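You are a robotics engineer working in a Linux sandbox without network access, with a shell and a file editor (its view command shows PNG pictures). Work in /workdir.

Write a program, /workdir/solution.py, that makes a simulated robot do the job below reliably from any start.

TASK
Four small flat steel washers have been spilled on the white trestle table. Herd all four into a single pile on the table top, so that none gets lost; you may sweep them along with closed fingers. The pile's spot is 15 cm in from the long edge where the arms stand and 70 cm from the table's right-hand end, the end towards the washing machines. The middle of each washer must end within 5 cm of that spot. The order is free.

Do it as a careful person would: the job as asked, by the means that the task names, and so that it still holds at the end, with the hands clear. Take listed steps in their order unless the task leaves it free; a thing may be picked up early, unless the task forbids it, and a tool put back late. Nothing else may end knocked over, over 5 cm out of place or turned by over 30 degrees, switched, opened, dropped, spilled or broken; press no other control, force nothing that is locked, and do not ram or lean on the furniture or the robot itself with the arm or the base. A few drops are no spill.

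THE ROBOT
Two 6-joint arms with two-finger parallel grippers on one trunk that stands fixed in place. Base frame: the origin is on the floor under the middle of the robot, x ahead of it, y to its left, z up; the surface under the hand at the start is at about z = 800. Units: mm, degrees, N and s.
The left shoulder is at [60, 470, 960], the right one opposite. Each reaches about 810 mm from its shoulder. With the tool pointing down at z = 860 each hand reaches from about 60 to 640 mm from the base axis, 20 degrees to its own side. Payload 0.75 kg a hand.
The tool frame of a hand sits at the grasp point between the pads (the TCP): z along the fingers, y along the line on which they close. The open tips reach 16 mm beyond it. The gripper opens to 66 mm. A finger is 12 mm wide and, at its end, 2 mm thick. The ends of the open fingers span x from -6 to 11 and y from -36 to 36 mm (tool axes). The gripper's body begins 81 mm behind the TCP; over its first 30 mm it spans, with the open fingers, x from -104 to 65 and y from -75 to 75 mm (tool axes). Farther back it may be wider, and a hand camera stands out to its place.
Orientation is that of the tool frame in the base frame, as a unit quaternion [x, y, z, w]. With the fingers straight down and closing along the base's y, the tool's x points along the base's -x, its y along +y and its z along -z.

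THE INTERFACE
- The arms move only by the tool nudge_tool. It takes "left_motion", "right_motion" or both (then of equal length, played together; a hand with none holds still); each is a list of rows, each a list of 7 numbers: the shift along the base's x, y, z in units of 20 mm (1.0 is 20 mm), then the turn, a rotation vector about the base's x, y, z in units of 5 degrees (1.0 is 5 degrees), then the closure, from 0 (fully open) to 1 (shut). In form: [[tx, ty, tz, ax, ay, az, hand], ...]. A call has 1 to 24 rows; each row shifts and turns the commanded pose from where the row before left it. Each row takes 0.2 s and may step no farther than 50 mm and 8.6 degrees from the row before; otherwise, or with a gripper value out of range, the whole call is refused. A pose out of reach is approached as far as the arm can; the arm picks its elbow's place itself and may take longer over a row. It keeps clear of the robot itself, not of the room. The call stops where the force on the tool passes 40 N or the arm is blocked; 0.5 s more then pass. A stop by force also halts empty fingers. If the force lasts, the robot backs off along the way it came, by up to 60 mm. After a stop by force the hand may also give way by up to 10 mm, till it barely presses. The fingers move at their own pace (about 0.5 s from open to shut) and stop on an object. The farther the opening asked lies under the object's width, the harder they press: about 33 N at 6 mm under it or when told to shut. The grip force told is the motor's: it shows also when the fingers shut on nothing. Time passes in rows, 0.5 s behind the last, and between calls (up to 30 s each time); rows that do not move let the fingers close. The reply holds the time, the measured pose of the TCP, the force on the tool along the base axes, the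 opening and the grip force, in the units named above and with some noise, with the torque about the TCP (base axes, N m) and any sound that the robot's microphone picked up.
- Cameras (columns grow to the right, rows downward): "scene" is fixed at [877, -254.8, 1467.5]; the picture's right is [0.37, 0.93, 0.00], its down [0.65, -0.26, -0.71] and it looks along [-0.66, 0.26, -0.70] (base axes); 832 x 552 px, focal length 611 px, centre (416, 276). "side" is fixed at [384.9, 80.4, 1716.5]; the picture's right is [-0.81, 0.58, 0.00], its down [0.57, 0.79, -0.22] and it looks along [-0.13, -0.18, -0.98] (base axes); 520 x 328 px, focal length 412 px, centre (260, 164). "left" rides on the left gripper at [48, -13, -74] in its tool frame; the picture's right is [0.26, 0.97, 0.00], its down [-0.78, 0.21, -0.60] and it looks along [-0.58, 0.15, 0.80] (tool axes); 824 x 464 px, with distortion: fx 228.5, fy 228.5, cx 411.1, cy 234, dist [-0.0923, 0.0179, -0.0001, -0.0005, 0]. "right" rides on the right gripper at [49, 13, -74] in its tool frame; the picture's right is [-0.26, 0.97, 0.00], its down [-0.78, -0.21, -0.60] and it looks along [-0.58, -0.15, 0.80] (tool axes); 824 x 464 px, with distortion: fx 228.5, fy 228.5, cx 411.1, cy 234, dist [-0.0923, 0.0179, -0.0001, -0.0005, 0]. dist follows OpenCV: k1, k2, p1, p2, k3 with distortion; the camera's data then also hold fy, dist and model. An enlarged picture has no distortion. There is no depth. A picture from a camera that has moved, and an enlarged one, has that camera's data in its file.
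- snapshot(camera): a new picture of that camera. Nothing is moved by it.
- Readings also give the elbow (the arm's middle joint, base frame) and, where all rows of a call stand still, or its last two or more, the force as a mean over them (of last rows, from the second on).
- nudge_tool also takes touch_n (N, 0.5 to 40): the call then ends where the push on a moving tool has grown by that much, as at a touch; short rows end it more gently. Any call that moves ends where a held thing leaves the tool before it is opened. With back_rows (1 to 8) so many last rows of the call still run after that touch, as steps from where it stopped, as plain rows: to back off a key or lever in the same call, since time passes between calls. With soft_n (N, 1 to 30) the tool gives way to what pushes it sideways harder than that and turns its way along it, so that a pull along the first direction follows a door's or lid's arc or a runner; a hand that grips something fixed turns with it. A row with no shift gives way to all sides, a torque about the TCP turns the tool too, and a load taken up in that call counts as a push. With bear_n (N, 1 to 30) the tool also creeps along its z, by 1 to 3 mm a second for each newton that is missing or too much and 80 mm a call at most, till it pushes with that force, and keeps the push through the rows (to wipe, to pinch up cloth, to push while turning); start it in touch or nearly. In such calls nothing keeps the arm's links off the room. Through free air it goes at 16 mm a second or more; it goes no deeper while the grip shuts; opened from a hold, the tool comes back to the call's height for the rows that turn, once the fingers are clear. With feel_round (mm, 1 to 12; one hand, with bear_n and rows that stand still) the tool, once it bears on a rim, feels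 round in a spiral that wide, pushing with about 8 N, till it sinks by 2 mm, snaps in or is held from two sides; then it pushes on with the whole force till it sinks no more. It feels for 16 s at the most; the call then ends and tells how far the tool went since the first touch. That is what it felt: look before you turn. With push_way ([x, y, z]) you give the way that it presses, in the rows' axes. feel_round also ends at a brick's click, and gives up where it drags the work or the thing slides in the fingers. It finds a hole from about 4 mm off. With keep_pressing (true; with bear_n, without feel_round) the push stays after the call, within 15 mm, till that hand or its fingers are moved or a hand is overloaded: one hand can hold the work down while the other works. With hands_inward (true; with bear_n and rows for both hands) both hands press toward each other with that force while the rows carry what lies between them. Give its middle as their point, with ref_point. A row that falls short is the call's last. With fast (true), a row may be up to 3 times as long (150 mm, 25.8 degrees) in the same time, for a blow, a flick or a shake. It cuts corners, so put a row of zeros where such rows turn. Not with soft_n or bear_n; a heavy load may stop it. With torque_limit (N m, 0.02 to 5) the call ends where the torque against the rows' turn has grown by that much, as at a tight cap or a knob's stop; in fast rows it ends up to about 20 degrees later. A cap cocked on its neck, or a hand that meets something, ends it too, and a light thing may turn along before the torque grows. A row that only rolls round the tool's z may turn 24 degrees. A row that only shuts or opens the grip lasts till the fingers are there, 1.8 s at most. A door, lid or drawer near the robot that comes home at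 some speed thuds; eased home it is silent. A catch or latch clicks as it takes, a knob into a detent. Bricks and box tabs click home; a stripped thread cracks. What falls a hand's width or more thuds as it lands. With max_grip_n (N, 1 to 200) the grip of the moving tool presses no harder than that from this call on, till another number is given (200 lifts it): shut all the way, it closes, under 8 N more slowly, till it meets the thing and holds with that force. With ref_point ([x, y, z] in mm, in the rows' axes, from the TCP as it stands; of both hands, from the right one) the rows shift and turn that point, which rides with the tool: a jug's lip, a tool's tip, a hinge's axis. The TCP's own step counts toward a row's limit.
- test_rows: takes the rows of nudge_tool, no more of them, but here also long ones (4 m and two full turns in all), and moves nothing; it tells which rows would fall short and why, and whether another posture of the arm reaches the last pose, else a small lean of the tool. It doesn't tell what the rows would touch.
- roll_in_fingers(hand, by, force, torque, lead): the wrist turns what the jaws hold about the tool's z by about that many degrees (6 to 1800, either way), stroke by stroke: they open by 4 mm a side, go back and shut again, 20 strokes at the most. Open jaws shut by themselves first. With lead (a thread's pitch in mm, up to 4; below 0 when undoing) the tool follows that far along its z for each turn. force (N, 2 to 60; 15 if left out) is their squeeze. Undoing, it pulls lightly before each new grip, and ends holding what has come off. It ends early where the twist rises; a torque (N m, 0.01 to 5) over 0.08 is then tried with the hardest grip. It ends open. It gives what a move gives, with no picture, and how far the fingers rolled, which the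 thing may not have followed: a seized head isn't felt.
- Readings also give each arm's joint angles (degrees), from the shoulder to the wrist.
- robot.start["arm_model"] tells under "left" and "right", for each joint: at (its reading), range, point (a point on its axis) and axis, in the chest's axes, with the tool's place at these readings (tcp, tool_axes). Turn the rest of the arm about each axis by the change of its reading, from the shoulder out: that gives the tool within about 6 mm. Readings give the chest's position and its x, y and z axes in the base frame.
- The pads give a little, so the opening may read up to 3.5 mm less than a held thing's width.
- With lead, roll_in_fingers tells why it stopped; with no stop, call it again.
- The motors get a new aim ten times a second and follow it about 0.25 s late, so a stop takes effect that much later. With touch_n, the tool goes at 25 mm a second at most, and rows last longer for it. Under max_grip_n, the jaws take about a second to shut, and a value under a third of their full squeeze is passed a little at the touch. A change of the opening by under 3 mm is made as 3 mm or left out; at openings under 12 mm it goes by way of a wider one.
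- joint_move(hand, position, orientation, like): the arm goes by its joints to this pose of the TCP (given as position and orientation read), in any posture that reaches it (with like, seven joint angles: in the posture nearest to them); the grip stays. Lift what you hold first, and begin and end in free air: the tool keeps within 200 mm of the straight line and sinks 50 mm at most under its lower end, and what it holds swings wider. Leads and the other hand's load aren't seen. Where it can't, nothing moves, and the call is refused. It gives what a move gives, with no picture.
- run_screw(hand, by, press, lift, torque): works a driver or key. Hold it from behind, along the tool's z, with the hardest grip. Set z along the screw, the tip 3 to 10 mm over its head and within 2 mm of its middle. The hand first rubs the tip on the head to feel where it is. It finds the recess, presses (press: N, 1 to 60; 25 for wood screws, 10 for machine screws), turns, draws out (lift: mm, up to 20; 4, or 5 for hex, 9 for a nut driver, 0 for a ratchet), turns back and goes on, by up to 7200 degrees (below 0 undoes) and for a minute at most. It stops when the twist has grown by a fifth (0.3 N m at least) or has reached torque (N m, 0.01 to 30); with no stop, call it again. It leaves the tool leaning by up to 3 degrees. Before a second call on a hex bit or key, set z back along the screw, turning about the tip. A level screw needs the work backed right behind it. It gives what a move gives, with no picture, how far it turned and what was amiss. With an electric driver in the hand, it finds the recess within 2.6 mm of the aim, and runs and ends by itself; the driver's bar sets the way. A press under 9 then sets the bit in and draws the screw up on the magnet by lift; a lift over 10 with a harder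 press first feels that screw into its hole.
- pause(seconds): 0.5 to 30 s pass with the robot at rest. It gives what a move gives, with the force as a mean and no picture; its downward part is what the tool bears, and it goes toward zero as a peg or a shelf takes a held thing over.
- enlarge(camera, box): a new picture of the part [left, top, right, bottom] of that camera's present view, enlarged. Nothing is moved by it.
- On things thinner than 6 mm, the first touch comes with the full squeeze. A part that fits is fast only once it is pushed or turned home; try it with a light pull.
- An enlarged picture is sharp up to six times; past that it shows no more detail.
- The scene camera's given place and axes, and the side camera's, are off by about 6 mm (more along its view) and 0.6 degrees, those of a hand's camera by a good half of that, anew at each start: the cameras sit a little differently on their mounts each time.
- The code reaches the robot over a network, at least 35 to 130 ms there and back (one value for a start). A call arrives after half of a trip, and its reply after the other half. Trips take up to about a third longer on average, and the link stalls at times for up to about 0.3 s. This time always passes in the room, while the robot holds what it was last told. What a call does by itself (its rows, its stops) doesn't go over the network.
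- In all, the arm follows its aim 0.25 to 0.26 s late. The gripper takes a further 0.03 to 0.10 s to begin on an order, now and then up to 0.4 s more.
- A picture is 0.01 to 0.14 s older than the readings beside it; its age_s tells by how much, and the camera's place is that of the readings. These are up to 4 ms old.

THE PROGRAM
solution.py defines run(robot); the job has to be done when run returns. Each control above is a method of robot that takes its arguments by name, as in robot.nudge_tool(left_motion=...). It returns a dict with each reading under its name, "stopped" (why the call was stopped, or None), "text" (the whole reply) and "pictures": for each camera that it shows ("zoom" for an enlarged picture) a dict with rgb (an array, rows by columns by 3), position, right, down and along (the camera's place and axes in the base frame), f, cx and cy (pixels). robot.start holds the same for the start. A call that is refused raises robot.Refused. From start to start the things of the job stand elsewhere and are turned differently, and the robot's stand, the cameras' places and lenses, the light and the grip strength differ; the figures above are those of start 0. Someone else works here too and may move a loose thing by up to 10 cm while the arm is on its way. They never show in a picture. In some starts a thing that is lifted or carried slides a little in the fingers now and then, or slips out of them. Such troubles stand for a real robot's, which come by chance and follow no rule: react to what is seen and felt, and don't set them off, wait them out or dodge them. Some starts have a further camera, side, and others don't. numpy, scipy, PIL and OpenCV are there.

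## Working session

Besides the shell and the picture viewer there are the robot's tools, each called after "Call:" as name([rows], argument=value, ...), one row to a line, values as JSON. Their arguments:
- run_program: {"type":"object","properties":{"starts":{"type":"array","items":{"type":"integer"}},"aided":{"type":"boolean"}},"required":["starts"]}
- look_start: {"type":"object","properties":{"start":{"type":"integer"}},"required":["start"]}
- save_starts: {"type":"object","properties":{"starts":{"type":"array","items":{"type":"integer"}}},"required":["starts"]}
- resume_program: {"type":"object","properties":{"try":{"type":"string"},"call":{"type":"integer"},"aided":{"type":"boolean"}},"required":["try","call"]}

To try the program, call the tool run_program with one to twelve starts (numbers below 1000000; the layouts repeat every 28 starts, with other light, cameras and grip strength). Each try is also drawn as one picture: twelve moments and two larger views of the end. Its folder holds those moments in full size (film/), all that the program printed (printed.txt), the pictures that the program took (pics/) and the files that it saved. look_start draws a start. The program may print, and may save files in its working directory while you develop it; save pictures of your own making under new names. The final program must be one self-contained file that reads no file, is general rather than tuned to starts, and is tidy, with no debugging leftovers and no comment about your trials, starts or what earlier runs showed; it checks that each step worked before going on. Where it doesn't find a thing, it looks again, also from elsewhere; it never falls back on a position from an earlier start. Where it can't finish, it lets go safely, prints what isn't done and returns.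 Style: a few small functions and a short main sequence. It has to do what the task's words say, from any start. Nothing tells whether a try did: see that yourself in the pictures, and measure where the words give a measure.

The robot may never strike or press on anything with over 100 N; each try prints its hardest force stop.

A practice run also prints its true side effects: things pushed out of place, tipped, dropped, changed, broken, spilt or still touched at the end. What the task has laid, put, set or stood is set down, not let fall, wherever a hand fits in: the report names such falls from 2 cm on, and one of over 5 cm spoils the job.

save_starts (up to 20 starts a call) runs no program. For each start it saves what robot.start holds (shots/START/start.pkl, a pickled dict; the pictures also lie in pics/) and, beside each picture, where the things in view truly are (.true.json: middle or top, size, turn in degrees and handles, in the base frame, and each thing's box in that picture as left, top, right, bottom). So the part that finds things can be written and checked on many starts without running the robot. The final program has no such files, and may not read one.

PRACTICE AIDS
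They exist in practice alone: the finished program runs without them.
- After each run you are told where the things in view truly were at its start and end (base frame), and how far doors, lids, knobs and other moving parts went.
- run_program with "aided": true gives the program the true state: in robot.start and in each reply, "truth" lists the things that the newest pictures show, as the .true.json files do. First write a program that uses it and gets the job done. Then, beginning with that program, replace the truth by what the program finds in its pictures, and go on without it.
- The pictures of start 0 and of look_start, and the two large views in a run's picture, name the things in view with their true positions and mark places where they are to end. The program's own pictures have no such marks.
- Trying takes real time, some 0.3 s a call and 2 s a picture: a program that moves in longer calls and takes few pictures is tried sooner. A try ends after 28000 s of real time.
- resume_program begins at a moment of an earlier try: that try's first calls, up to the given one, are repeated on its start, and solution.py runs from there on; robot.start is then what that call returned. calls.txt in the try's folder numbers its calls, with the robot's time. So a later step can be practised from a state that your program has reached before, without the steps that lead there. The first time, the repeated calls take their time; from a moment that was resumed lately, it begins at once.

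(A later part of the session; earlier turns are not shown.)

Call:
run_program(starts=[91,57,62,2,13,18], aided=true)

```text
start 91: the program ran to its end; ended at 249 s after 196 calls; force stops 0; side effects: none; picture: runs/016_start91/film.png
truly, at the start (base frame, mm): fender washer middle [260.0, 124.0, 801.0], turned -26.0 degrees; trestle table top [600.0, -25.0, 800.0], turned -90.0 degrees; fender washer middle [305.0, -249.0, 801.0], turned 165.0 degrees; fender washer middle [503.0, 102.0, 801.0], turned 155.0 degrees; fender washer middle [393.0, 248.0, 801.0], turned -97.0 degrees; wax tin middle [600.0, 142.0, 814.0], turned -90.0 degrees; oak sill middle [470.0, 442.0, 808.0], turned -90.0 degrees; radio tuning knob middle [333.0, -433.0, 856.0], turned to 0.0 degrees (shut 0.0, open 270.0); door casing piece middle [715.0, 30.0, 807.0], turned -86.0 degrees; primed baseboard middle [630.0, 442.0, 808.0], turned -90.0 degrees; magazine catch middle [574.0, -293.0, 830.0], slid to -0.0 (shut 0.0, open 4.0); radio volume knob middle [331.0, -479.0, 856.0], turned to 0.0 degrees (shut 0.0, open 270.0)
truly, at the end (base frame, mm): fender washer middle [360.0, -56.0, 801.0], turned -30.0 degrees; trestle table top [600.0, -25.0, 800.0], turned -90.0 degrees; fender washer middle [332.0, -83.0, 801.0], turned 160.0 degrees; fender washer middle [337.0, -54.0, 801.0], turned 154.0 degrees; fender washer middle [359.0, -77.0, 801.0], turned -94.0 degrees; radio tuning knob middle [333.0, -433.0, 856.0], turned to 0.0 degrees (shut 0.0, open 270.0); radio volume knob middle [331.0, -479.0, 856.0], turned to 0.0 degrees (shut 0.0, open 270.0); radio middle [278.0, -530.0, 896.0], turned 88.0 degrees; oak sill middle [470.0, 442.0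, 808.0], turned -90.0 degrees; magazine catch middle [574.0, -293.0, 830.0], slid to -0.0 (shut 0.0, open 4.0); nailer magazine middle [642.0, -293.0, 842.0], slid to 0.1 (shut 0.0, open 70.0); primed baseboard middle [630.0, 442.0, 808.0], turned -90.0 degrees
truly, parts that move: radio tuning knob turns from 0 (shut) to 270 (open) degrees: 0 at the start, 0 to 0 on the way, 0 at the end; magazine catch slides from 0 (shut) to 4 (open) mm: -0 at the start, -0 to -0 on the way, -0 at the end; radio volume knob turns from 0 (shut) to 270 (open) degrees: 0 at the start, 0 to 0 on the way, 0 at the end; nailer magazine slides from 0 (shut) to 70 (open) mm: 0.1 at the start, 0.1 to 0.1 on the way, 0.1 at the end; nailer trigger slides from 0 (shut) to 6 (open) mm: -0 at the start, -0 to -0 on the way, -0 at the end; nailer nose slides from 0 (shut) to 6 (open) mm: -0 at the start, -0 to -0 on the way, -0 at the end; compressor fan turns from 0 (shut) to 360 (open) degrees: 0 at the start, 0 to 0 on the way, 0 at the end
Done: all four washers lie in the pile.
RESULT [12. 38. 14. 28.] centre [ -3. -18.] spot err [ -9. -11.] mis 7.5 laps 1 t 249.1 calls 128 pics 67

start 57: the program ran to its end; ended at 204 s after 168 calls; force stops 0; side effects: none; picture: runs/016_start57/film.png
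truly, at the start (base frame, mm): fender washer middle [268.0, 32.0, 801.0], turned 86.0 degrees; trestle table top [600.0, -25.0, 800.0], turned -90.0 degrees; fender washer middle [236.0, -157.0, 801.0], turned -162.0 degrees; fender washer middle [533.0, 13.0, 801.0], turned 106.0 degrees; fender washer middle [314.0, 137.0, 801.0], turned -171.0 degrees; wax tin middle [566.0, 100.0, 814.0], turned -90.0 degrees; radio tuning knob middle [333.0, -433.0, 856.0], turned to 0.0 degrees (shut 0.0, open 270.0); oak sill middle [436.0, 400.0, 808.0], turned -90.0 degrees; radio volume knob middle [331.0, -479.0, 856.0], turned to 0.0 degrees (shut 0.0, open 270.0); nailer magazine middle [642.0, -293.0, 842.0], slid to 0.1 (shut 0.0, open 70.0); radio middle [278.0, -530.0, 896.0], turned 88.0 degrees; door casing piece middle [681.0, -12.0, 807.0], turned -86.0 degrees
truly, at the end (base frame, mm): fender washer middle [336.0, -57.0, 801.0], turned 99.0 degrees; trestle table top [600.0, -25.0, 800.0], turned -90.0 degrees; fender washer middle [361.0, -60.0, 801.0], turned -167.0 degrees; fender washer middle [354.0, -30.0, 801.0], turned 104.0 degrees; fender washer middle [329.0, -36.0, 801.0], turned -171.0 degrees; radio tuning knob middle [333.0, -433.0, 856.0], turned to 0.0 degrees (shut 0.0, open 270.0); radio middle [278.0, -530.0, 896.0], turned 88.0 degrees; oak sill middle [436.0, 400.0, 808.0], turned -90.0 degrees; magazine catch middle [574.0, -293.0, 830.0], slid to -0.0 (shut 0.0, open 4.0); primed baseboard middle [596.0, 400.0, 808.0], turned -90.0 degrees; nailer magazine middle [642.0, -293.0, 842.0], slid to 0.1 (shut 0.0, open 70.0)
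truly, parts that move: radio tuning knob turns from 0 (shut) to 270 (open) degrees: 0 at the start, 0 to 0 on the way, 0 at the end; radio volume knob turns from 0 (shut) to 270 (open) degrees: 0 at the start, 0 to 0 on the way, 0 at the end; nailer magazine slides from 0 (shut) to 70 (open) mm: 0.1 at the start, 0.1 to 0.1 on the way, 0.1 at the end; magazine catch slides from 0 (shut) to 4 (open) mm: -0 at the start, -0 to -0 on the way, -0 at the end; nailer nose slides from 0 (shut) to 6 (open) mm: -0 at the start, -0 to -0 on the way, -0 at the end; compressor fan turns from 0 (shut) to 360 (open) degrees: 0 at the start, 0 to 0 on the way, 0 at the end; nailer trigger slides from 0 (shut) to 6 (open) mm: -0 at the start, -0 to -0 on the way, -0 at the end
Done: all four washers lie in the pile.
RESULT [16. 15. 20. 25.] centre [-5.  4.] spot err [-5.  3.] mis -4.1 laps 1 t 204.1 calls 110 pics 57

start 62: the program ran to its end; ended at 256 s after 208 calls; force stops 0; side effects: none; picture: runs/016_start62/film.png
truly, at the start (base frame, mm): fender washer middle [265.0, 110.0, 801.0], turned 179.0 degrees; trestle table top [600.0, 25.0, 800.0], turned -90.0 degrees; fender washer middle [311.0, -142.0, 801.0], turned -126.0 degrees; fender washer middle [449.0, 19.0, 801.0], turned 115.0 degrees; fender washer middle [427.0, 152.0, 801.0], turned -34.0 degrees; wax tin middle [536.0, 150.0, 814.0], turned -90.0 degrees; radio tuning knob middle [333.0, -383.0, 856.0], turned to 0.0 degrees (shut 0.0, open 270.0); oak sill middle [406.0, 450.0, 808.0], turned -90.0 degrees; magazine catch middle [574.0, -243.0, 830.0], slid to -0.0 (shut 0.0, open 4.0); radio volume knob middle [331.0, -429.0, 856.0], turned to 0.0 degrees (shut 0.0,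 open 270.0); door casing piece middle [651.0, 38.0, 807.0], turned -86.0 degrees; radio middle [278.0, -480.0, 896.0], turned 88.0 degrees; primed baseboard middle [566.0, 450.0, 808.0], turned -90.0 degrees; nailer magazine middle [642.0, -243.0, 842.0], slid to 0.1 (shut 0.0, open 70.0)
truly, at the end (base frame, mm): fender washer middle [340.0, -3.0, 801.0], turned 180.0 degrees; trestle table top [600.0, 25.0, 800.0], turned -90.0 degrees; fender washer middle [368.0, -3.0, 801.0], turned -131.0 degrees; fender washer middle [363.0, 28.0, 801.0], turned 107.0 degrees; fender washer middle [339.0, 19.0, 801.0], turned -30.0 degrees; radio middle [278.0, -480.0, 896.0], turned 88.0 degrees; radio tuning knob middle [333.0, -383.0, 856.0], turned to 0.0 degrees (shut 0.0, open 270.0); radio volume knob middle [331.0, -429.0, 856.0], turned to 0.0 degrees (shut 0.0, open 270.0); oak sill middle [406.0, 450.0, 808.0], turned -90.0 degrees; primed baseboard middle [566.0, 450.0, 808.0], turned -90.0 degrees; magazine catch middle [574.0, -243.0, 830.0], slid to -0.0 (shut 0.0, open 4.0); wax tin middle [536.0, 150.0, 814.0], turned -90.0 degrees; nailer magazine middle [642.0, -243.0, 842.0], slid to 0.1 (shut 0.0, open 70.0)
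truly, parts that move: radio tuning knob turns from 0 (shut) to 270 (open) degrees: 0 at the start, 0 to 0 on the way, 0 at the end; magazine catch slides from 0 (shut) to 4 (open) mm: -0 at the start, -0 to -0 on the way, -0 at the end; radio volume knob turns from 0 (shut) to 270 (open) degrees: 0 at the start, 0 to 0 on the way, 0 at the end; nailer magazine slides from 0 (shut) to 70 (open) mm: 0.1 at the start, 0.1 to 0.1 on the way, 0.1 at the end; nailer trigger slides from 0 (shut) to 6 (open) mm: -0 at the start, -0 to -0 on the way, -0 at the end; nailer nose slides from 0 (shut) to 6 (open) mm: -0 at the start, -0 to -0 on the way, -0 at the end; compressor fan turns from 0 (shut) to 360 (open) degrees: 0 at the start, 0 to 0 on the way, 0 at the end
herd: no washer is seen near [426. 153.]
Done: all four washers lie in the pile.
RESULT [10. 18. 31. 22.] centre [ 2. 10.] spot err [5. 4.] mis 2.9 laps 2 t 255.6 calls 137 pics 70

start 2: the program ran to its end; ended at 326 s after 257 calls; force stops 0; side effects: none; picture: runs/016_start2/film.png
truly, at the start (base frame, mm): fender washer middle [304.0, 151.0, 801.0], turned -112.0 degrees; trestle table top [600.0, 25.0, 800.0], turned -90.0 degrees; fender washer middle [348.0, -108.0, 801.0], turned -57.0 degrees; fender washer middle [547.0, 114.0, 801.0], turned -73.0 degrees; fender washer middle [431.0, 171.0, 801.0], turned -46.0 degrees; wax tin middle [627.0, 150.0, 814.0], turned -90.0 degrees; oak sill middle [497.0, 450.0, 808.0], turned -90.0 degrees; radio tuning knob middle [333.0, -383.0, 856.0], turned to 0.0 degrees (shut 0.0, open 270.0); magazine catch middle [574.0, -243.0, 830.0], slid to -0.0 (shut 0.0, open 4.0); radio volume knob middle [331.0, -429.0, 856.0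], turned to 0.0 degrees (shut 0.0, open 270.0); nailer magazine middle [642.0, -243.0, 842.0], slid to 0.1 (shut 0.0, open 70.0); primed baseboard middle [657.0, 450.0, 808.0], turned -90.0 degrees; radio middle [278.0, -480.0, 896.0], turned 88.0 degrees; door casing piece middle [742.0, 38.0, 807.0], turned -86.0 degrees
truly, at the end (base frame, mm): fender washer middle [364.0, 20.0, 801.0], turned -113.0 degrees; trestle table top [600.0, 25.0, 800.0], turned -90.0 degrees; fender washer middle [334.0, -13.0, 801.0], turned -70.0 degrees; fender washer middle [341.0, 16.0, 801.0], turned -73.0 degrees; fender washer middle [359.0, -3.0, 801.0], turned -45.0 degrees; radio middle [278.0, -480.0, 896.0], turned 88.0 degrees; radio tuning knob middle [333.0, -383.0, 856.0], turned to 0.0 degrees (shut 0.0, open 270.0); radio volume knob middle [331.0, -429.0, 856.0], turned to 0.0 degrees (shut 0.0, open 270.0); oak sill middle [497.0, 450.0, 808.0], turned -90.0 degrees; magazine catch middle [574.0, -243.0, 830.0], slid to -0.0 (shut 0.0, open 4.0); nailer magazine middle [642.0, -243.0, 842.0], slid to 0.1 (shut 0.0, open 70.0); primed baseboard middle [657.0, 450.0, 808.0], turned -90.0 degrees
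truly, parts that move: radio tuning knob turns from 0 (shut) to 270 (open) degrees: 0 at the start, 0 to 0 on the way, 0 at the end; magazine catch slides from 0 (shut) to 4 (open) mm: -0 at the start, -0 to -0 on the way, -0 at the end; radio volume knob turns from 0 (shut) to 270 (open) degrees: 0 at the start, 0 to 0 on the way, 0 at the end; nailer magazine slides from 0 (shut) to 70 (open) mm: 0.1 at the start, 0.1 to 0.1 on the way, 0.1 at the end; nailer trigger slides from 0 (shut) to 6 (open) mm: -0 at the start, -0 to -0 on the way, -0 at the end; nailer nose slides from 0 (shut) to 6 (open) mm: -0 at the start, -0 to -0 on the way, -0 at the end; compressor fan turns from 0 (shut) to 360 (open) degrees: 0 at the start, 0 to 0 on the way, 0 at the end
herd: no washer is seen near [431. 176.]
Done: all four washers lie in the pile.
RESULT [24. 21. 18.  9.] centre [-0.  5.] spot err [2. 5.] mis -0.0 laps 2 t 326.3 calls 172 pics 84

start 13: the program ran to its end; ended at 218 s after 183 calls; force stops 0; side effects: none; picture: runs/016_start13/film.png
truly, at the start (base frame, mm): fender washer middle [297.0, 67.0, 801.0], turned 157.0 degrees; trestle table top [600.0, -25.0, 800.0], turned -90.0 degrees; fender washer middle [249.0, -64.0, 801.0], turned -14.0 degrees; fender washer middle [475.0, 13.0, 801.0], turned 95.0 degrees; fender washer middle [353.0, 190.0, 801.0], turned -24.0 degrees; oak sill middle [443.0, 400.0, 808.0], turned -90.0 degrees; wax tin middle [573.0, 100.0, 814.0], turned -90.0 degrees; magazine catch middle [574.0, -293.0, 830.0], slid to -0.0 (shut 0.0, open 4.0); radio tuning knob middle [333.0, -433.0, 856.0], turned to 0.0 degrees (shut 0.0, open 270.0); primed baseboard middle [603.0, 400.0, 808.0],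 turned -90.0 degrees; nailer magazine middle [642.0, -293.0, 842.0], slid to 0.1 (shut 0.0, open 70.0); radio volume knob middle [331.0, -479.0, 856.0], turned to 0.0 degrees (shut 0.0, open 270.0); door casing piece middle [688.0, -12.0, 807.0], turned -86.0 degrees; radio middle [278.0, -530.0, 896.0], turned 88.0 degrees
truly, at the end (base frame, mm): fender washer middle [363.0, -54.0, 801.0], turned 152.0 degrees; trestle table top [600.0, -25.0, 800.0], turned -90.0 degrees; fender washer middle [336.0, -60.0, 801.0], turned -14.0 degrees; fender washer middle [362.0, -30.0, 801.0], turned 97.0 degrees; fender washer middle [338.0, -33.0, 801.0], turned -21.0 degrees; radio tuning knob middle [333.0, -433.0, 856.0], turned to 0.0 degrees (shut 0.0, open 270.0); radio volume knob middle [331.0, -479.0, 856.0], turned to 0.0 degrees (shut 0.0, open 270.0); radio middle [278.0, -530.0, 896.0], turned 88.0 degrees; oak sill middle [443.0, 400.0, 808.0], turned -90.0 degrees; magazine catch middle [574.0, -293.0, 830.0], slid to -0.0 (shut 0.0, open 4.0); primed baseboard middle [603.0, 400.0, 808.0], turned -90.0 degrees; nailer magazine middle [642.0, -293.0, 842.0], slid to 0.1 (shut 0.0, open 70.0)
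truly, parts that move: magazine catch slides from 0 (shut) to 4 (open) mm: -0 at the start, -0 to -0 on the way, -0 at the end; radio tuning knob turns from 0 (shut) to 270 (open) degrees: 0 at the start, 0 to 0 on the way, 0 at the end; nailer magazine slides from 0 (shut) to 70 (open) mm: 0.1 at the start, 0.1 to 0.1 on the way, 0.1 at the end; radio volume knob turns from 0 (shut) to 270 (open) degrees: 0 at the start, 0 to 0 on the way, 0 at the end; nailer nose slides from 0 (shut) to 6 (open) mm: -0 at the start, -0 to -0 on the way, -0 at the end; nailer trigger slides from 0 (shut) to 6 (open) mm: -0 at the start, -0 to -0 on the way, -0 at the end; compressor fan turns from 0 (shut) to 360 (open) degrees: 0 at the start, 0 to 0 on the way, 0 at the end
Done: all four washers lie in the pile.
RESULT [14. 17. 23. 21.] centre [-0.  6.] spot err [7. 7.] mis -2.7 laps 1 t 218.2 calls 122 pics 60

start 18: the program ran to its end; ended at 254 s after 207 calls; force stops 0; side effects: none; picture: runs/016_start18/film.png
truly, at the start (base frame, mm): fender washer middle [295.0, 83.0, 801.0], turned -101.0 degrees; trestle table top [600.0, -25.0, 800.0], turned -90.0 degrees; fender washer middle [254.0, -216.0, 801.0], turned 130.0 degrees; fender washer middle [393.0, 62.0, 801.0], turned -46.0 degrees; fender washer middle [360.0, 151.0, 801.0], turned 0.0 degrees; wax tin middle [543.0, 100.0, 814.0], turned -90.0 degrees; oak sill middle [413.0, 400.0, 808.0], turned -90.0 degrees; primed baseboard middle [573.0, 400.0, 808.0], turned -90.0 degrees; door casing piece middle [658.0, -12.0, 807.0], turned -86.0 degrees; radio tuning knob middle [333.0, -433.0, 856.0], turned to 0.0 degrees (shut 0.0, open 270.0); magazine catch middle [574.0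, -293.0, 830.0], slid to -0.0 (shut 0.0, open 4.0); radio volume knob middle [331.0, -479.0, 856.0], turned to 0.0 degrees (shut 0.0, open 270.0)
truly, at the end (base frame, mm): fender washer middle [345.0, -35.0, 801.0], turned -100.0 degrees; trestle table top [600.0, -25.0, 800.0], turned -90.0 degrees; fender washer middle [371.0, -66.0, 801.0], turned 133.0 degrees; fender washer middle [343.0, -60.0, 801.0], turned -46.0 degrees; fender washer middle [370.0, -38.0, 801.0], turned 2.0 degrees; radio tuning knob middle [333.0, -433.0, 856.0], turned to 0.0 degrees (shut 0.0, open 270.0); radio volume knob middle [331.0, -479.0, 856.0], turned to 0.0 degrees (shut 0.0, open 270.0); radio middle [278.0, -530.0, 896.0], turned 88.0 degrees; oak sill middle [413.0, 400.0, 808.0], turned -90.0 degrees; primed baseboard middle [573.0, 400.0, 808.0], turned -90.0 degrees; magazine catch middle [574.0, -293.0, 830.0], slid to -0.0 (shut 0.0, open 4.0); nailer magazine middle [642.0, -293.0, 842.0], slid to 0.1 (shut 0.0, open 70.0)
truly, parts that move: radio tuning knob turns from 0 (shut) to 270 (open) degrees: 0 at the start, 0 to 0 on the way, 0 at the end; magazine catch slides from 0 (shut) to 4 (open) mm: -0 at the start, -0 to -0 on the way, -0 at the end; radio volume knob turns from 0 (shut) to 270 (open) degrees: 0 at the start, 0 to 0 on the way, 0 at the end; nailer magazine slides from 0 (shut) to 70 (open) mm: 0.1 at the start, 0.1 to 0.1 on the way, 0.1 at the end; nailer trigger slides from 0 (shut) to 6 (open) mm: -0 at the start, -0 to -0 on the way, -0 at the end; nailer nose slides from 0 (shut) to 6 (open) mm: -0 at the start, -0 to -0 on the way, -0 at the end; compressor fan turns from 0 (shut) to 360 (open) degrees: 0 at the start, 0 to 0 on the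 way, 0 at the end
herd: no washer is seen near [397.  66.]
Done: all four washers lie in the pile.
RESULT [16. 26. 12. 23.] centre [7. 0.] spot err [7. 3.] mis 6.4 laps 2 t 253.9 calls 137 pics 69
```

```bash
cd /workdir && cp dev/sol.py solution.py && grep -n "truth\|open(\|pickle" solution.py; wc -l solution.py; md5sum solution.py
```

```text
518 solution.py
6ec798451760e86ddb6f69540e8f51b1  solution.py
```

Call:
run_program(starts=[20,21,22,23,24,25,26,27])

```text
start 20: the program ran to its end; ended at 272 s after 204 calls; force stops 0; side effects: none; picture: runs/017_start20/film.png
truly, at the start (base frame, mm): fender washer middle [226.0, 137.0, 801.0], turned -91.0 degrees; trestle table top [600.0, 25.0, 800.0], turned -90.0 degrees; fender washer middle [254.0, -108.0, 801.0], turned 150.0 degrees; fender washer middle [447.0, 79.0, 801.0], turned 110.0 degrees; fender washer middle [335.0, 253.0, 801.0], turned -97.0 degrees; oak sill middle [407.0, 450.0, 808.0], turned -90.0 degrees; wax tin middle [537.0, 150.0, 814.0], turned -90.0 degrees; primed baseboard middle [567.0, 450.0, 808.0], turned -90.0 degrees; magazine catch middle [574.0, -243.0, 830.0], slid to -0.0 (shut 0.0, open 4.0); radio tuning knob middle [333.0, -383.0, 856.0], turned to 0.0 degrees (shut 0.0, open 270.0); nailer magazine middle [642.0, -243.0, 842.0], slid to 0.1 (shut 0.0, open 70.0); radio volume knob middle [331.0, -429.0, 856.0], turned to 0.0 degrees (shut 0.0, open 270.0); door casing piece middle [652.0, 38.0, 807.0], turned -86.0 degrees; radio middle [278.0, -480.0, 896.0], turned 88.0 degrees
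truly, at the end (base frame, mm): fender washer middle [348.0, 2.0, 801.0], turned -90.0 degrees; trestle table top [600.0, 25.0, 800.0], turned -90.0 degrees; fender washer middle [338.0, -25.0, 801.0], turned 148.0 degrees; fender washer middle [372.0, 7.0, 801.0], turned 111.0 degrees; fender washer middle [365.0, -18.0, 801.0], turned -96.0 degrees; radio middle [278.0, -480.0, 896.0], turned 88.0 degrees; oak sill middle [407.0, 450.0, 808.0], turned -90.0 degrees; primed baseboard middle [567.0, 450.0, 808.0], turned -90.0 degrees; magazine catch middle [574.0, -243.0, 830.0], slid to -0.0 (shut 0.0, open 4.0); wax tin middle [537.0, 150.0, 814.0], turned -90.0 degrees; nailer magazine middle [642.0, -243.0, 842.0], slid to 0.1 (shut 0.0, open 70.0)
truly, parts that move: magazine catch slides from 0 (shut) to 4 (open) mm: -0 at the start, -0 to -0 on the way, -0 at the end; radio tuning knob turns from 0 (shut) to 270 (open) degrees: 0 at the start, 0 to 0 on the way, 0 at the end; nailer magazine slides from 0 (shut) to 70 (open) mm: 0.1 at the start, 0.1 to 0.1 on the way, 0.1 at the end; radio volume knob turns from 0 (shut) to 270 (open) degrees: 0 at the start, 0 to 0 on the way, 0 at the end; nailer trigger slides from 0 (shut) to 6 (open) mm: -0 at the start, -0 to -0 on the way, -0 at the end; nailer nose slides from 0 (shut) to 6 (open) mm: -0 at the start, -0 to -0 on the way, -0 at the end; compressor fan turns from 0 (shut) to 360 (open) degrees: 0 at the start, 0 to 0 on the way, 0 at the end
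Done: all four washers lie in the pile.

start 21: the program ran to its end; ended at 269 s after 214 calls; force stops 0; side effects: none; picture: runs/017_start21/film.png
truly, at the start (base frame, mm): fender washer middle [287.0, 121.0, 801.0], turned -76.0 degrees; trestle table top [600.0, 25.0, 800.0], turned -90.0 degrees; fender washer middle [236.0, -48.0, 801.0], turned -12.0 degrees; fender washer middle [418.0, 83.0, 801.0], turned 70.0 degrees; fender washer middle [308.0, 246.0, 801.0], turned -17.0 degrees; oak sill middle [424.0, 450.0, 808.0], turned -90.0 degrees; primed baseboard middle [584.0, 450.0, 808.0], turned -90.0 degrees; wax tin middle [554.0, 150.0, 814.0], turned -90.0 degrees; radio tuning knob middle [333.0, -383.0, 856.0], turned to 0.0 degrees (shut 0.0, open 270.0); magazine catch middle [574.0, -243.0, 830.0], slid to -0.0 (shut 0.0, open 4.0); door casing piece middle [669.0, 38.0, 807.0], turned -86.0 degrees; radio middle [278.0, -480.0, 896.0], turned 88.0 degrees; shop rag middle [853.0, 498.0, 801.0], its own corners [[753.0, 602.0, 801.0], [747.0, 404.0, 801.0], [946.0, 398.0, 802.0], [952.0, 595.0, 802.0]], 100% lying open
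truly, at the end (base frame, mm): fender washer middle [344.0, 3.0, 801.0], turned -78.0 degrees; trestle table top [600.0, 25.0, 800.0], turned -90.0 degrees; fender washer middle [343.0, -24.0, 801.0], turned -14.0 degrees; fender washer middle [374.0, 6.0, 801.0], turned 69.0 degrees; fender washer middle [369.0, -17.0, 801.0], turned -17.0 degrees; radio middle [278.0, -480.0, 896.0], turned 88.0 degrees; oak sill middle [424.0, 450.0, 808.0], turned -90.0 degrees; magazine catch middle [574.0, -243.0, 830.0], slid to -0.0 (shut 0.0, open 4.0); primed baseboard middle [584.0, 450.0, 808.0], turned -90.0 degrees; wax tin middle [554.0, 150.0, 814.0], turned -90.0 degrees; nailer magazine middle [642.0, -243.0, 842.0], slid to 0.1 (shut 0.0, open 70.0)
truly, parts that move: radio tuning knob turns from 0 (shut) to 270 (open) degrees: 0 at the start, 0 to 0 on the way, 0 at the end; magazine catch slides from 0 (shut) to 4 (open) mm: -0 at the start, -0 to -0 on the way, -0 at the end; nailer magazine slides from 0 (shut) to 70 (open) mm: 0.1 at the start, 0.1 to 0.1 on the way, 0.1 at the end; nailer trigger slides from 0 (shut) to 6 (open) mm: -0 at the start, -0 to -0 on the way, -0 at the end; nailer nose slides from 0 (shut) to 6 (open) mm: -0 at the start, -0 to -0 on the way, -0 at the end; radio volume knob turns from 0 (shut) to 270 (open) degrees: 0 at the start, 0 to 0 on the way, 0 at the end; compressor fan turns from 0 (shut) to 360 (open) degrees: 0 at the start, 0 to 0 on the way, 0 at the end
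Done: all four washers lie in the pile.

start 22: the program ran to its end; ended at 409 s after 312 calls; force stops 0; side effects: none; picture: runs/017_start22/film.png
truly, at the start (base frame, mm): fender washer middle [227.0, 100.0, 801.0], turned -87.0 degrees; trestle table top [600.0, -25.0, 800.0], turned -90.0 degrees; fender washer middle [224.0, -163.0, 801.0], turned -104.0 degrees; fender washer middle [487.0, 22.0, 801.0], turned -11.0 degrees; fender washer middle [259.0, 165.0, 801.0], turned 26.0 degrees; wax tin middle [520.0, 100.0, 814.0], turned -90.0 degrees; oak sill middle [390.0, 400.0, 808.0], turned -90.0 degrees; primed baseboard middle [550.0, 400.0, 808.0], turned -90.0 degrees; magazine catch middle [574.0, -293.0, 830.0], slid to -0.0 (shut 0.0, open 4.0); radio tuning knob middle [333.0, -433.0, 856.0], turned to 0.0 degrees (shut 0.0, open 270.0); door casing piece middle [635.0, -12.0, 807.0], turned -86.0 degrees; nailer magazine middle [642.0, -293.0, 842.0], slid to 0.1 (shut 0.0, open 70.0); radio volume knob middle [331.0, -479.0, 856.0], turned to 0.0 degrees (shut 0.0, open 270.0); radio middle [278.0, -530.0, 896.0], turned 88.0 degrees; casing backing block middle [770.0, 0.0, 819.0], turned -90.0 degrees
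truly, at the end (base frame, mm): fender washer middle [371.0, -43.0, 801.0], turned -90.0 degrees; trestle table top [600.0, -25.0, 800.0], turned -90.0 degrees; fender washer middle [343.0, -36.0, 801.0], turned -102.0 degrees; fender washer middle [363.0, -65.0, 801.0], turned 0.0 degrees; fender washer middle [340.0, -71.0, 801.0], turned 8.0 degrees; radio tuning knob middle [333.0, -433.0, 856.0], turned to 0.0 degrees (shut 0.0, open 270.0); radio volume knob middle [331.0, -479.0, 856.0], turned to 0.0 degrees (shut 0.0, open 270.0); radio middle [278.0, -530.0, 896.0], turned 88.0 degrees; oak sill middle [390.0, 400.0, 808.0], turned -90.0 degrees; primed baseboard middle [550.0, 400.0, 808.0], turned -90.0 degrees; nailer magazine middle [642.0, -293.0, 842.0], slid to 0.1 (shut 0.0, open 70.0); wax tin middle [520.0, 100.0, 814.0], turned -90.0 degrees
truly, parts that move: magazine catch slides from 0 (shut) to 4 (open) mm: -0 at the start, -0 to -0 on the way, -0 at the end; radio tuning knob turns from 0 (shut) to 270 (open) degrees: 0 at the start, 0 to 0 on the way, 0 at the end; nailer magazine slides from 0 (shut) to 70 (open) mm: 0.1 at the start, 0.1 to 0.1 on the way, 0.1 at the end; radio volume knob turns from 0 (shut) to 270 (open) degrees: 0 at the start, 0 to 0 on the way, 0 at the end; nailer nose slides from 0 (shut) to 6 (open) mm: -0 at the start, -0 to -0 on the way, -0 at the end; compressor fan turns from 0 (shut) to 360 (open) degrees: 0 at the start, 0 to 0 on the way, 0 at the end; nailer trigger slides from 0 (shut) to 6 (open) mm: -0 at the start, -0 to -0 on the way, -0 at the end
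herd: no washer is seen near [ 233. -170.]
herd: the fingertip did not come down on the washer
herd: the fingertip did not come down on the washer
Done: all four washers lie in the pile.

start 23: the program ran to its end; ended at 337 s after 259 calls; force stops 0; side effects: none; picture: runs/017_start23/film.png
truly, at the start (base frame, mm): fender washer middle [347.0, 148.0, 801.0], turned 30.0 degrees; trestle table top [600.0, -25.0, 800.0], turned -90.0 degrees; fender washer middle [230.0, -130.0, 801.0], turned -58.0 degrees; fender washer middle [566.0, 74.0, 801.0], turned 15.0 degrees; fender washer middle [363.0, 243.0, 801.0], turned -100.0 degrees; wax tin middle [600.0, 158.0, 814.0], turned -90.0 degrees; oak sill middle [470.0, 458.0, 808.0], turned -90.0 degrees; door casing piece middle [715.0, 46.0, 807.0], turned -86.0 degrees; primed baseboard middle [630.0, 458.0, 808.0], turned -90.0 degrees; radio tuning knob middle [333.0, -433.0, 856.0], turned to 0.0 degrees (shut 0.0, open 270.0); magazine catch middle [574.0, -293.0, 830.0], slid to -0.0 (shut 0.0, open 4.0)
truly, at the end (base frame, mm): fender washer middle [372.0, -65.0, 801.0], turned 29.0 degrees; trestle table top [600.0, -25.0, 800.0], turned -90.0 degrees; fender washer middle [347.0, -70.0, 801.0], turned -59.0 degrees; fender washer middle [374.0, -41.0, 801.0], turned 18.0 degrees; fender washer middle [350.0, -44.0, 801.0], turned -102.0 degrees; radio middle [278.0, -530.0, 896.0], turned 88.0 degrees; oak sill middle [470.0, 458.0, 808.0], turned -90.0 degrees; magazine catch middle [574.0, -293.0, 830.0], slid to -0.0 (shut 0.0, open 4.0); nailer magazine middle [642.0, -293.0, 842.0], slid to 0.1 (shut 0.0, open 70.0); primed baseboard middle [630.0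, 458.0, 808.0], turned -90.0 degrees
truly, parts that move: radio tuning knob turns from 0 (shut) to 270 (open) degrees: 0 at the start, 0 to 0 on the way, 0 at the end; magazine catch slides from 0 (shut) to 4 (open) mm: -0 at the start, -0 to -0 on the way, -0 at the end; radio volume knob turns from 0 (shut) to 270 (open) degrees: 0 at the start, 0 to 0 on the way, 0 at the end; nailer magazine slides from 0 (shut) to 70 (open) mm: 0.1 at the start, 0.1 to 0.1 on the way, 0.1 at the end; nailer trigger slides from 0 (shut) to 6 (open) mm: -0 at the start, -0 to -0 on the way, -0 at the end; nailer nose slides from 0 (shut) to 6 (open) mm: -0 at the start, -0 to -0 on the way, -0 at the end; compressor fan turns from 0 (shut) to 360 (open) degrees: 0 at the start, 0 to 0 on the way, 0 at the end
herd: no washer is seen near [342. 164.]
Done: all four washers lie in the pile.

start 24: the program ran to its end; ended at 199 s after 169 calls; force stops 0; side effects: none; picture: runs/017_start24/film.png
truly, at the start (base frame, mm): fender washer middle [311.0, 75.0, 801.0], turned 160.0 degrees; trestle table top [600.0, -25.0, 800.0], turned -90.0 degrees; fender washer middle [242.0, -61.0, 801.0], turned 64.0 degrees; fender washer middle [480.0, -31.0, 801.0], turned -23.0 degrees; fender washer middle [386.0, 112.0, 801.0], turned 176.0 degrees; oak sill middle [436.0, 400.0, 808.0], turned -90.0 degrees; wax tin middle [566.0, 100.0, 814.0], turned -90.0 degrees; primed baseboard middle [596.0, 400.0, 808.0], turned -90.0 degrees; radio tuning knob middle [333.0, -433.0, 856.0], turned to 0.0 degrees (shut 0.0, open 270.0); magazine catch middle [574.0, -293.0, 830.0], slid to -0.0 (shut 0.0, open 4.0); radio volume knob middle [331.0, -479.0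, 856.0], turned to 0.0 degrees (shut 0.0, open 270.0); nailer magazine middle [642.0, -293.0, 842.0], slid to 0.1 (shut 0.0, open 70.0); door casing piece middle [681.0, -12.0, 807.0], turned -86.0 degrees; radio middle [278.0, -530.0, 896.0], turned 88.0 degrees
truly, at the end (base frame, mm): fender washer middle [345.0, -39.0, 801.0], turned 157.0 degrees; trestle table top [600.0, -25.0, 800.0], turned -90.0 degrees; fender washer middle [340.0, -65.0, 801.0], turned 66.0 degrees; fender washer middle [369.0, -61.0, 801.0], turned -24.0 degrees; fender washer middle [373.0, -37.0, 801.0], turned 174.0 degrees; radio tuning knob middle [333.0, -433.0, 856.0], turned to 0.0 degrees (shut 0.0, open 270.0); radio middle [278.0, -530.0, 896.0], turned 88.0 degrees; oak sill middle [436.0, 400.0, 808.0], turned -90.0 degrees; magazine catch middle [574.0, -293.0, 830.0], slid to -0.0 (shut 0.0, open 4.0); primed baseboard middle [596.0, 400.0, 808.0], turned -90.0 degrees; nailer magazine middle [642.0, -293.0, 842.0], slid to 0.1 (shut 0.0, open 70.0)
truly, parts that move: radio tuning knob turns from 0 (shut) to 270 (open) degrees: 0 at the start, 0 to 0 on the way, 0 at the end; magazine catch slides from 0 (shut) to 4 (open) mm: -0 at the start, -0 to -0 on the way, -0 at the end; radio volume knob turns from 0 (shut) to 270 (open) degrees: 0 at the start, 0 to 0 on the way, 0 at the end; nailer magazine slides from 0 (shut) to 70 (open) mm: 0.1 at the start, 0.1 to 0.1 on the way, 0.1 at the end; nailer trigger slides from 0 (shut) to 6 (open) mm: -0 at the start, -0 to -0 on the way, -0 at the end; nailer nose slides from 0 (shut) to 6 (open) mm: -0 at the start, -0 to -0 on the way, -0 at the end; compressor fan turns from 0 (shut) to 360 (open) degrees: 0 at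 the start, 0 to 0 on the way, 0 at the end
Done: all four washers lie in the pile.

start 25: the program ran to its end; ended at 296 s after 227 calls; force stops 0; side effects: none; picture: runs/017_start25/film.png
truly, at the start (base frame, mm): fender washer middle [234.0, 96.0, 801.0], turned 44.0 degrees; trestle table top [600.0, 25.0, 800.0], turned -90.0 degrees; fender washer middle [292.0, -80.0, 801.0], turned -179.0 degrees; fender washer middle [433.0, 73.0, 801.0], turned -55.0 degrees; fender washer middle [314.0, 211.0, 801.0], turned -150.0 degrees; wax tin middle [519.0, 150.0, 814.0], turned -90.0 degrees; oak sill middle [389.0, 450.0, 808.0], turned -90.0 degrees; radio tuning knob middle [333.0, -383.0, 856.0], turned to 0.0 degrees (shut 0.0, open 270.0); magazine catch middle [574.0, -243.0, 830.0], slid to -0.0 (shut 0.0, open 4.0); primed baseboard middle [549.0, 450.0, 808.0], turned -90.0 degrees; radio volume knob middle [331.0, -429.0, 856.0], turned to 0.0 degrees (shut 0.0, open 270.0); nailer magazine middle [642.0, -243.0, 842.0], slid to 0.1 (shut 0.0, open 70.0); door casing piece middle [634.0, 38.0, 807.0], turned -86.0 degrees; radio middle [278.0, -480.0, 896.0], turned 88.0 degrees; brad nailer middle [680.0, -315.0, 830.0], turned -90.0 degrees; nailer trigger middle [700.0, -328.0, 830.0], slid to -0.0 (shut 0.0, open 6.0)
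truly, at the end (base frame, mm): fender washer middle [343.0, 5.0, 801.0], turned 50.0 degrees; trestle table top [600.0, 25.0, 800.0], turned -90.0 degrees; fender washer middle [366.0, -19.0, 801.0], turned 175.0 degrees; fender washer middle [366.0, 11.0, 801.0], turned -50.0 degrees; fender washer middle [338.0, -18.0, 801.0], turned -152.0 degrees; radio tuning knob middle [333.0, -383.0, 856.0], turned to 0.0 degrees (shut 0.0, open 270.0); radio middle [278.0, -480.0, 896.0], turned 88.0 degrees; radio volume knob middle [331.0, -429.0, 856.0], turned to 0.0 degrees (shut 0.0, open 270.0); oak sill middle [389.0, 450.0, 808.0], turned -90.0 degrees; primed baseboard middle [549.0, 450.0, 808.0], turned -90.0 degrees; magazine catch middle [574.0, -243.0, 830.0], slid to -0.0 (shut 0.0, open 4.0); wax tin middle [519.0, 150.0, 814.0], turned -90.0 degrees; nailer magazine middle [642.0, -243.0, 842.0], slid to 0.1 (shut 0.0, open 70.0)
truly, parts that move: radio tuning knob turns from 0 (shut) to 270 (open) degrees: 0 at the start, 0 to 0 on the way, 0 at the end; magazine catch slides from 0 (shut) to 4 (open) mm: -0 at the start, -0 to -0 on the way, -0 at the end; radio volume knob turns from 0 (shut) to 270 (open) degrees: 0 at the start, 0 to 0 on the way, 0 at the end; nailer magazine slides from 0 (shut) to 70 (open) mm: 0.1 at the start, 0.1 to 0.1 on the way, 0.1 at the end; nailer trigger slides from 0 (shut) to 6 (open) mm: -0 at the start, -0 to -0 on the way, -0 at the end; nailer nose slides from 0 (shut) to 6 (open) mm: -0 at the start, -0 to -0 on the way, -0 at the end; compressor fan turns from 0 (shut) to 360 (open) degrees: 0 at the start, 0 to 0 on the way, 0 at the end
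herd: no washer is seen near [284. -62.]
Done: all four washers lie in the pile.

start 26: the program ran to its end; ended at 226 s after 184 calls; force stops 0; side effects: none; picture: runs/017_start26/film.png
truly, at the start (base frame, mm): fender washer middle [238.0, 120.0, 801.0], turned -30.0 degrees; trestle table top [600.0, -25.0, 800.0], turned -90.0 degrees; fender washer middle [356.0, -257.0, 801.0], turned 135.0 degrees; fender washer middle [420.0, 79.0, 801.0], turned -132.0 degrees; fender washer middle [392.0, 163.0, 801.0], turned -119.0 degrees; wax tin middle [600.0, 141.0, 814.0], turned -90.0 degrees; oak sill middle [470.0, 441.0, 808.0], turned -90.0 degrees; radio tuning knob middle [333.0, -433.0, 856.0], turned to 0.0 degrees (shut 0.0, open 270.0); magazine catch middle [574.0, -293.0, 830.0], slid to -0.0 (shut 0.0, open 4.0); primed baseboard middle [630.0, 441.0, 808.0], turned -90.0 degrees
truly, at the end (base frame, mm): fender washer middle [342.0, -34.0, 801.0], turned -31.0 degrees; trestle table top [600.0, -25.0, 800.0], turned -90.0 degrees; fender washer middle [372.0, -58.0, 801.0], turned 140.0 degrees; fender washer middle [365.0, -28.0, 801.0], turned -132.0 degrees; fender washer middle [345.0, -56.0, 801.0], turned -120.0 degrees; radio tuning knob middle [333.0, -433.0, 856.0], turned to 0.0 degrees (shut 0.0, open 270.0); radio volume knob middle [331.0, -479.0, 856.0], turned to 0.0 degrees (shut 0.0, open 270.0); radio middle [278.0, -530.0, 896.0], turned 88.0 degrees; oak sill middle [470.0, 441.0, 808.0], turned -90.0 degrees; magazine catch middle [574.0, -293.0, 830.0], slid to -0.0 (shut 0.0, open 4.0); nailer magazine middle [642.0, -293.0, 842.0], slid to 0.1 (shut 0.0, open 70.0); primed baseboard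 middle [630.0, 441.0, 808.0], turned -90.0 degrees
truly, parts that move: radio tuning knob turns from 0 (shut) to 270 (open) degrees: 0 at the start, 0 to 0 on the way, 0 at the end; magazine catch slides from 0 (shut) to 4 (open) mm: -0 at the start, -0 to -0 on the way, -0 at the end; radio volume knob turns from 0 (shut) to 270 (open) degrees: 0 at the start, 0 to 0 on the way, 0 at the end; nailer magazine slides from 0 (shut) to 70 (open) mm: 0.1 at the start, 0.1 to 0.1 on the way, 0.1 at the end; nailer nose slides from 0 (shut) to 6 (open) mm: -0 at the start, -0 to -0 on the way, -0 at the end; nailer trigger slides from 0 (shut) to 6 (open) mm: -0 at the start, -0 to -0 on the way, -0 at the end; compressor fan turns from 0 (shut) to 360 (open) degrees: 0 at the start, 0 to 0 on the way, 0 at the end
Done: all four washers lie in the pile.

start 27: the program ran to its end; ended at 312 s after 253 calls; force stops 0; side effects: none; picture: runs/017_start27/film.png
truly, at the start (base frame, mm): fender washer middle [226.0, 149.0, 801.0], turned 153.0 degrees; trestle table top [600.0, 25.0, 800.0], turned -90.0 degrees; fender washer middle [239.0, -206.0, 801.0], turned -66.0 degrees; fender washer middle [432.0, 91.0, 801.0], turned 13.0 degrees; fender washer middle [299.0, 289.0, 801.0], turned 129.0 degrees; magazine catch middle [574.0, -243.0, 830.0], slid to -0.0 (shut 0.0, open 4.0); radio tuning knob middle [333.0, -383.0, 856.0], turned to 0.0 degrees (shut 0.0, open 270.0); wax tin middle [549.0, 150.0, 814.0], turned -90.0 degrees; oak sill middle [419.0, 450.0, 808.0], turned -90.0 degrees; nailer magazine middle [642.0, -243.0, 842.0], slid to 0.1 (shut 0.0, open 70.0); radio volume knob middle [331.0, -429.0, 856.0], turned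 to 0.0 degrees (shut 0.0, open 270.0); door casing piece middle [664.0, 38.0, 807.0], turned -86.0 degrees; primed baseboard middle [579.0, 450.0, 808.0], turned -90.0 degrees; radio middle [278.0, -480.0, 896.0], turned 88.0 degrees
truly, at the end (base frame, mm): fender washer middle [340.0, 6.0, 801.0], turned 155.0 degrees; trestle table top [600.0, 25.0, 800.0], turned -90.0 degrees; fender washer middle [368.0, -18.0, 801.0], turned -65.0 degrees; fender washer middle [364.0, 11.0, 801.0], turned 21.0 degrees; fender washer middle [341.0, -16.0, 801.0], turned 132.0 degrees; radio tuning knob middle [333.0, -383.0, 856.0], turned to 0.0 degrees (shut 0.0, open 270.0); radio middle [278.0, -480.0, 896.0], turned 88.0 degrees; oak sill middle [419.0, 450.0, 808.0], turned -90.0 degrees; magazine catch middle [574.0, -243.0, 830.0], slid to -0.0 (shut 0.0, open 4.0); primed baseboard middle [579.0, 450.0, 808.0], turned -90.0 degrees; wax tin middle [549.0, 150.0, 814.0], turned -90.0 degrees; nailer magazine middle [642.0, -243.0, 842.0], slid to 0.1 (shut 0.0, open 70.0)
truly, parts that move: magazine catch slides from 0 (shut) to 4 (open) mm: -0 at the start, -0 to -0 on the way, -0 at the end; radio tuning knob turns from 0 (shut) to 270 (open) degrees: 0 at the start, 0 to 0 on the way, 0 at the end; nailer magazine slides from 0 (shut) to 70 (open) mm: 0.1 at the start, 0.1 to 0.1 on the way, 0.1 at the end; radio volume knob turns from 0 (shut) to 270 (open) degrees: 0 at the start, 0 to 0 on the way, 0 at the end; nailer trigger slides from 0 (shut) to 6 (open) mm: -0 at the start, -0 to -0 on the way, -0 at the end; nailer nose slides from 0 (shut) to 6 (open) mm: -0 at the start, -0 to -0 on the way, -0 at the end; compressor fan turns from 0 (shut) to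 360 (open) degrees: 0 at the start, 0 to 0 on the way, 0 at the end
herd: the fingertip did not come down on the washer
Done: all four washers lie in the pile.
```

```bash
cd /workdir && cat dev/sol.py dev/harness.py > solution.py
```

```text
(no output)
```

Call:
run_program(starts=[22,27], aided=true)

```text
start 22: the program ran to its end; ended at 460 s after 348 calls; force stops 0; side effects: none; picture: runs/018_start22/film.png
truly, at the start (base frame, mm): fender washer middle [227.0, 100.0, 801.0], turned -87.0 degrees; trestle table top [600.0, -25.0, 800.0], turned -90.0 degrees; fender washer middle [224.0, -163.0, 801.0], turned -104.0 degrees; fender washer middle [487.0, 22.0, 801.0], turned -11.0 degrees; fender washer middle [259.0, 165.0, 801.0], turned 26.0 degrees; wax tin middle [520.0, 100.0, 814.0], turned -90.0 degrees; oak sill middle [390.0, 400.0, 808.0], turned -90.0 degrees; primed baseboard middle [550.0, 400.0, 808.0], turned -90.0 degrees; magazine catch middle [574.0, -293.0, 830.0], slid to -0.0 (shut 0.0, open 4.0); radio tuning knob middle [333.0, -433.0, 856.0], turned to 0.0 degrees (shut 0.0, open 270.0); door casing piece middle [635.0, -12.0, 807.0], turned -86.0 degrees; nailer magazine middle [642.0, -293.0, 842.0], slid to 0.1 (shut 0.0, open 70.0); radio volume knob middle [331.0, -479.0, 856.0], turned to 0.0 degrees (shut 0.0, open 270.0); radio middle [278.0, -530.0, 896.0], turned 88.0 degrees; casing backing block middle [770.0, 0.0, 819.0], turned -90.0 degrees
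truly, at the end (base frame, mm): fender washer middle [368.0, -43.0, 801.0], turned -88.0 degrees; trestle table top [600.0, -25.0, 800.0], turned -90.0 degrees; fender washer middle [342.0, -36.0, 801.0], turned -102.0 degrees; fender washer middle [370.0, -68.0, 801.0], turned 9.0 degrees; fender washer middle [346.0, -63.0, 801.0], turned 30.0 degrees; radio tuning knob middle [333.0, -433.0, 856.0], turned to 0.0 degrees (shut 0.0, open 270.0); radio volume knob middle [331.0, -479.0, 856.0], turned to 0.0 degrees (shut 0.0, open 270.0); radio middle [278.0, -530.0, 896.0], turned 88.0 degrees; oak sill middle [390.0, 400.0, 808.0], turned -90.0 degrees; primed baseboard middle [550.0, 400.0, 808.0], turned -90.0 degrees; nailer magazine middle [642.0, -293.0, 842.0], slid to 0.1 (shut 0.0, open 70.0); wax tin middle [520.0, 100.0, 814.0], turned -90.0 degrees
truly, parts that move: magazine catch slides from 0 (shut) to 4 (open) mm: -0 at the start, -0 to -0 on the way, -0 at the end; radio tuning knob turns from 0 (shut) to 270 (open) degrees: 0 at the start, 0 to 0 on the way, 0 at the end; nailer magazine slides from 0 (shut) to 70 (open) mm: 0.1 at the start, 0.1 to 0.1 on the way, 0.1 at the end; radio volume knob turns from 0 (shut) to 270 (open) degrees: 0 at the start, 0 to 0 on the way, 0 at the end; nailer nose slides from 0 (shut) to 6 (open) mm: -0 at the start, -0 to -0 on the way, -0 at the end; compressor fan turns from 0 (shut) to 360 (open) degrees: 0 at the start, 0 to 0 on the way, 0 at the end; nailer trigger slides from 0 (shut) to 6 (open) mm: -0 at the start, -0 to -0 on the way, -0 at the end
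herd: no washer is seen near [ 232. -168.]
herd: the fingertip did not come down on the washer
herd: no washer is seen near [594. -97.]
herd: something tall stands at [ 584. -296.]
herd: the fingertip did not come down on the washer
Done: all four washers lie in the pile.
RESULT [19. 16. 27. 14.] centre [ 6. -2.] spot err [ 8. -0.] mis 8.0 laps 3 t 459.5 calls 240 pics 107

start 27: the program ran to its end; ended at 294 s after 239 calls; force stops 0; side effects: none; picture: runs/018_start27/film.png
truly, at the start (base frame, mm): fender washer middle [226.0, 149.0, 801.0], turned 153.0 degrees; trestle table top [600.0, 25.0, 800.0], turned -90.0 degrees; fender washer middle [239.0, -206.0, 801.0], turned -66.0 degrees; fender washer middle [432.0, 91.0, 801.0], turned 13.0 degrees; fender washer middle [299.0, 289.0, 801.0], turned 129.0 degrees; magazine catch middle [574.0, -243.0, 830.0], slid to -0.0 (shut 0.0, open 4.0); radio tuning knob middle [333.0, -383.0, 856.0], turned to 0.0 degrees (shut 0.0, open 270.0); wax tin middle [549.0, 150.0, 814.0], turned -90.0 degrees; oak sill middle [419.0, 450.0, 808.0], turned -90.0 degrees; nailer magazine middle [642.0, -243.0, 842.0], slid to 0.1 (shut 0.0, open 70.0); radio volume knob middle [331.0, -429.0, 856.0], turned to 0.0 degrees (shut 0.0, open 270.0); door casing piece middle [664.0, 38.0, 807.0], turned -86.0 degrees; primed baseboard middle [579.0, 450.0, 808.0], turned -90.0 degrees; radio middle [278.0, -480.0, 896.0], turned 88.0 degrees
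truly, at the end (base frame, mm): fender washer middle [339.0, 7.0, 801.0], turned 152.0 degrees; trestle table top [600.0, 25.0, 800.0], turned -90.0 degrees; fender washer middle [367.0, -16.0, 801.0], turned -63.0 degrees; fender washer middle [363.0, 13.0, 801.0], turned 19.0 degrees; fender washer middle [340.0, -15.0, 801.0], turned 134.0 degrees; radio tuning knob middle [333.0, -383.0, 856.0], turned to 0.0 degrees (shut 0.0, open 270.0); radio middle [278.0, -480.0, 896.0], turned 88.0 degrees; oak sill middle [419.0, 450.0, 808.0], turned -90.0 degrees; magazine catch middle [574.0, -243.0, 830.0], slid to -0.0 (shut 0.0, open 4.0); primed baseboard middle [579.0, 450.0, 808.0], turned -90.0 degrees; wax tin middle [549.0, 150.0, 814.0], turned -90.0 degrees; nailer magazine middle [642.0, -243.0, 842.0], slid to 0.1 (shut 0.0, open 70.0)
truly, parts that move: magazine catch slides from 0 (shut) to 4 (open) mm: -0 at the start, -0 to -0 on the way, -0 at the end; radio tuning knob turns from 0 (shut) to 270 (open) degrees: 0 at the start, 0 to 0 on the way, 0 at the end; nailer magazine slides from 0 (shut) to 70 (open) mm: 0.1 at the start, 0.1 to 0.1 on the way, 0.1 at the end; radio volume knob turns from 0 (shut) to 270 (open) degrees: 0 at the start, 0 to 0 on the way, 0 at the end; nailer trigger slides from 0 (shut) to 6 (open) mm: -0 at the start, -0 to -0 on the way, -0 at the end; nailer nose slides from 0 (shut) to 6 (open) mm: -0 at the start, -0 to -0 on the way, -0 at the end; compressor fan turns from 0 (shut) to 360 (open) degrees: 0 at the start, 0 to 0 on the way, 0 at the end
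herd: the washer got out from under the fingertip
Done: all four washers lie in the pile.
RESULT [13. 23. 18. 18.] centre [ 2. -3.] spot err [-2. -8.] mis 16.4 laps 2 t 294.1 calls 156 pics 82
```

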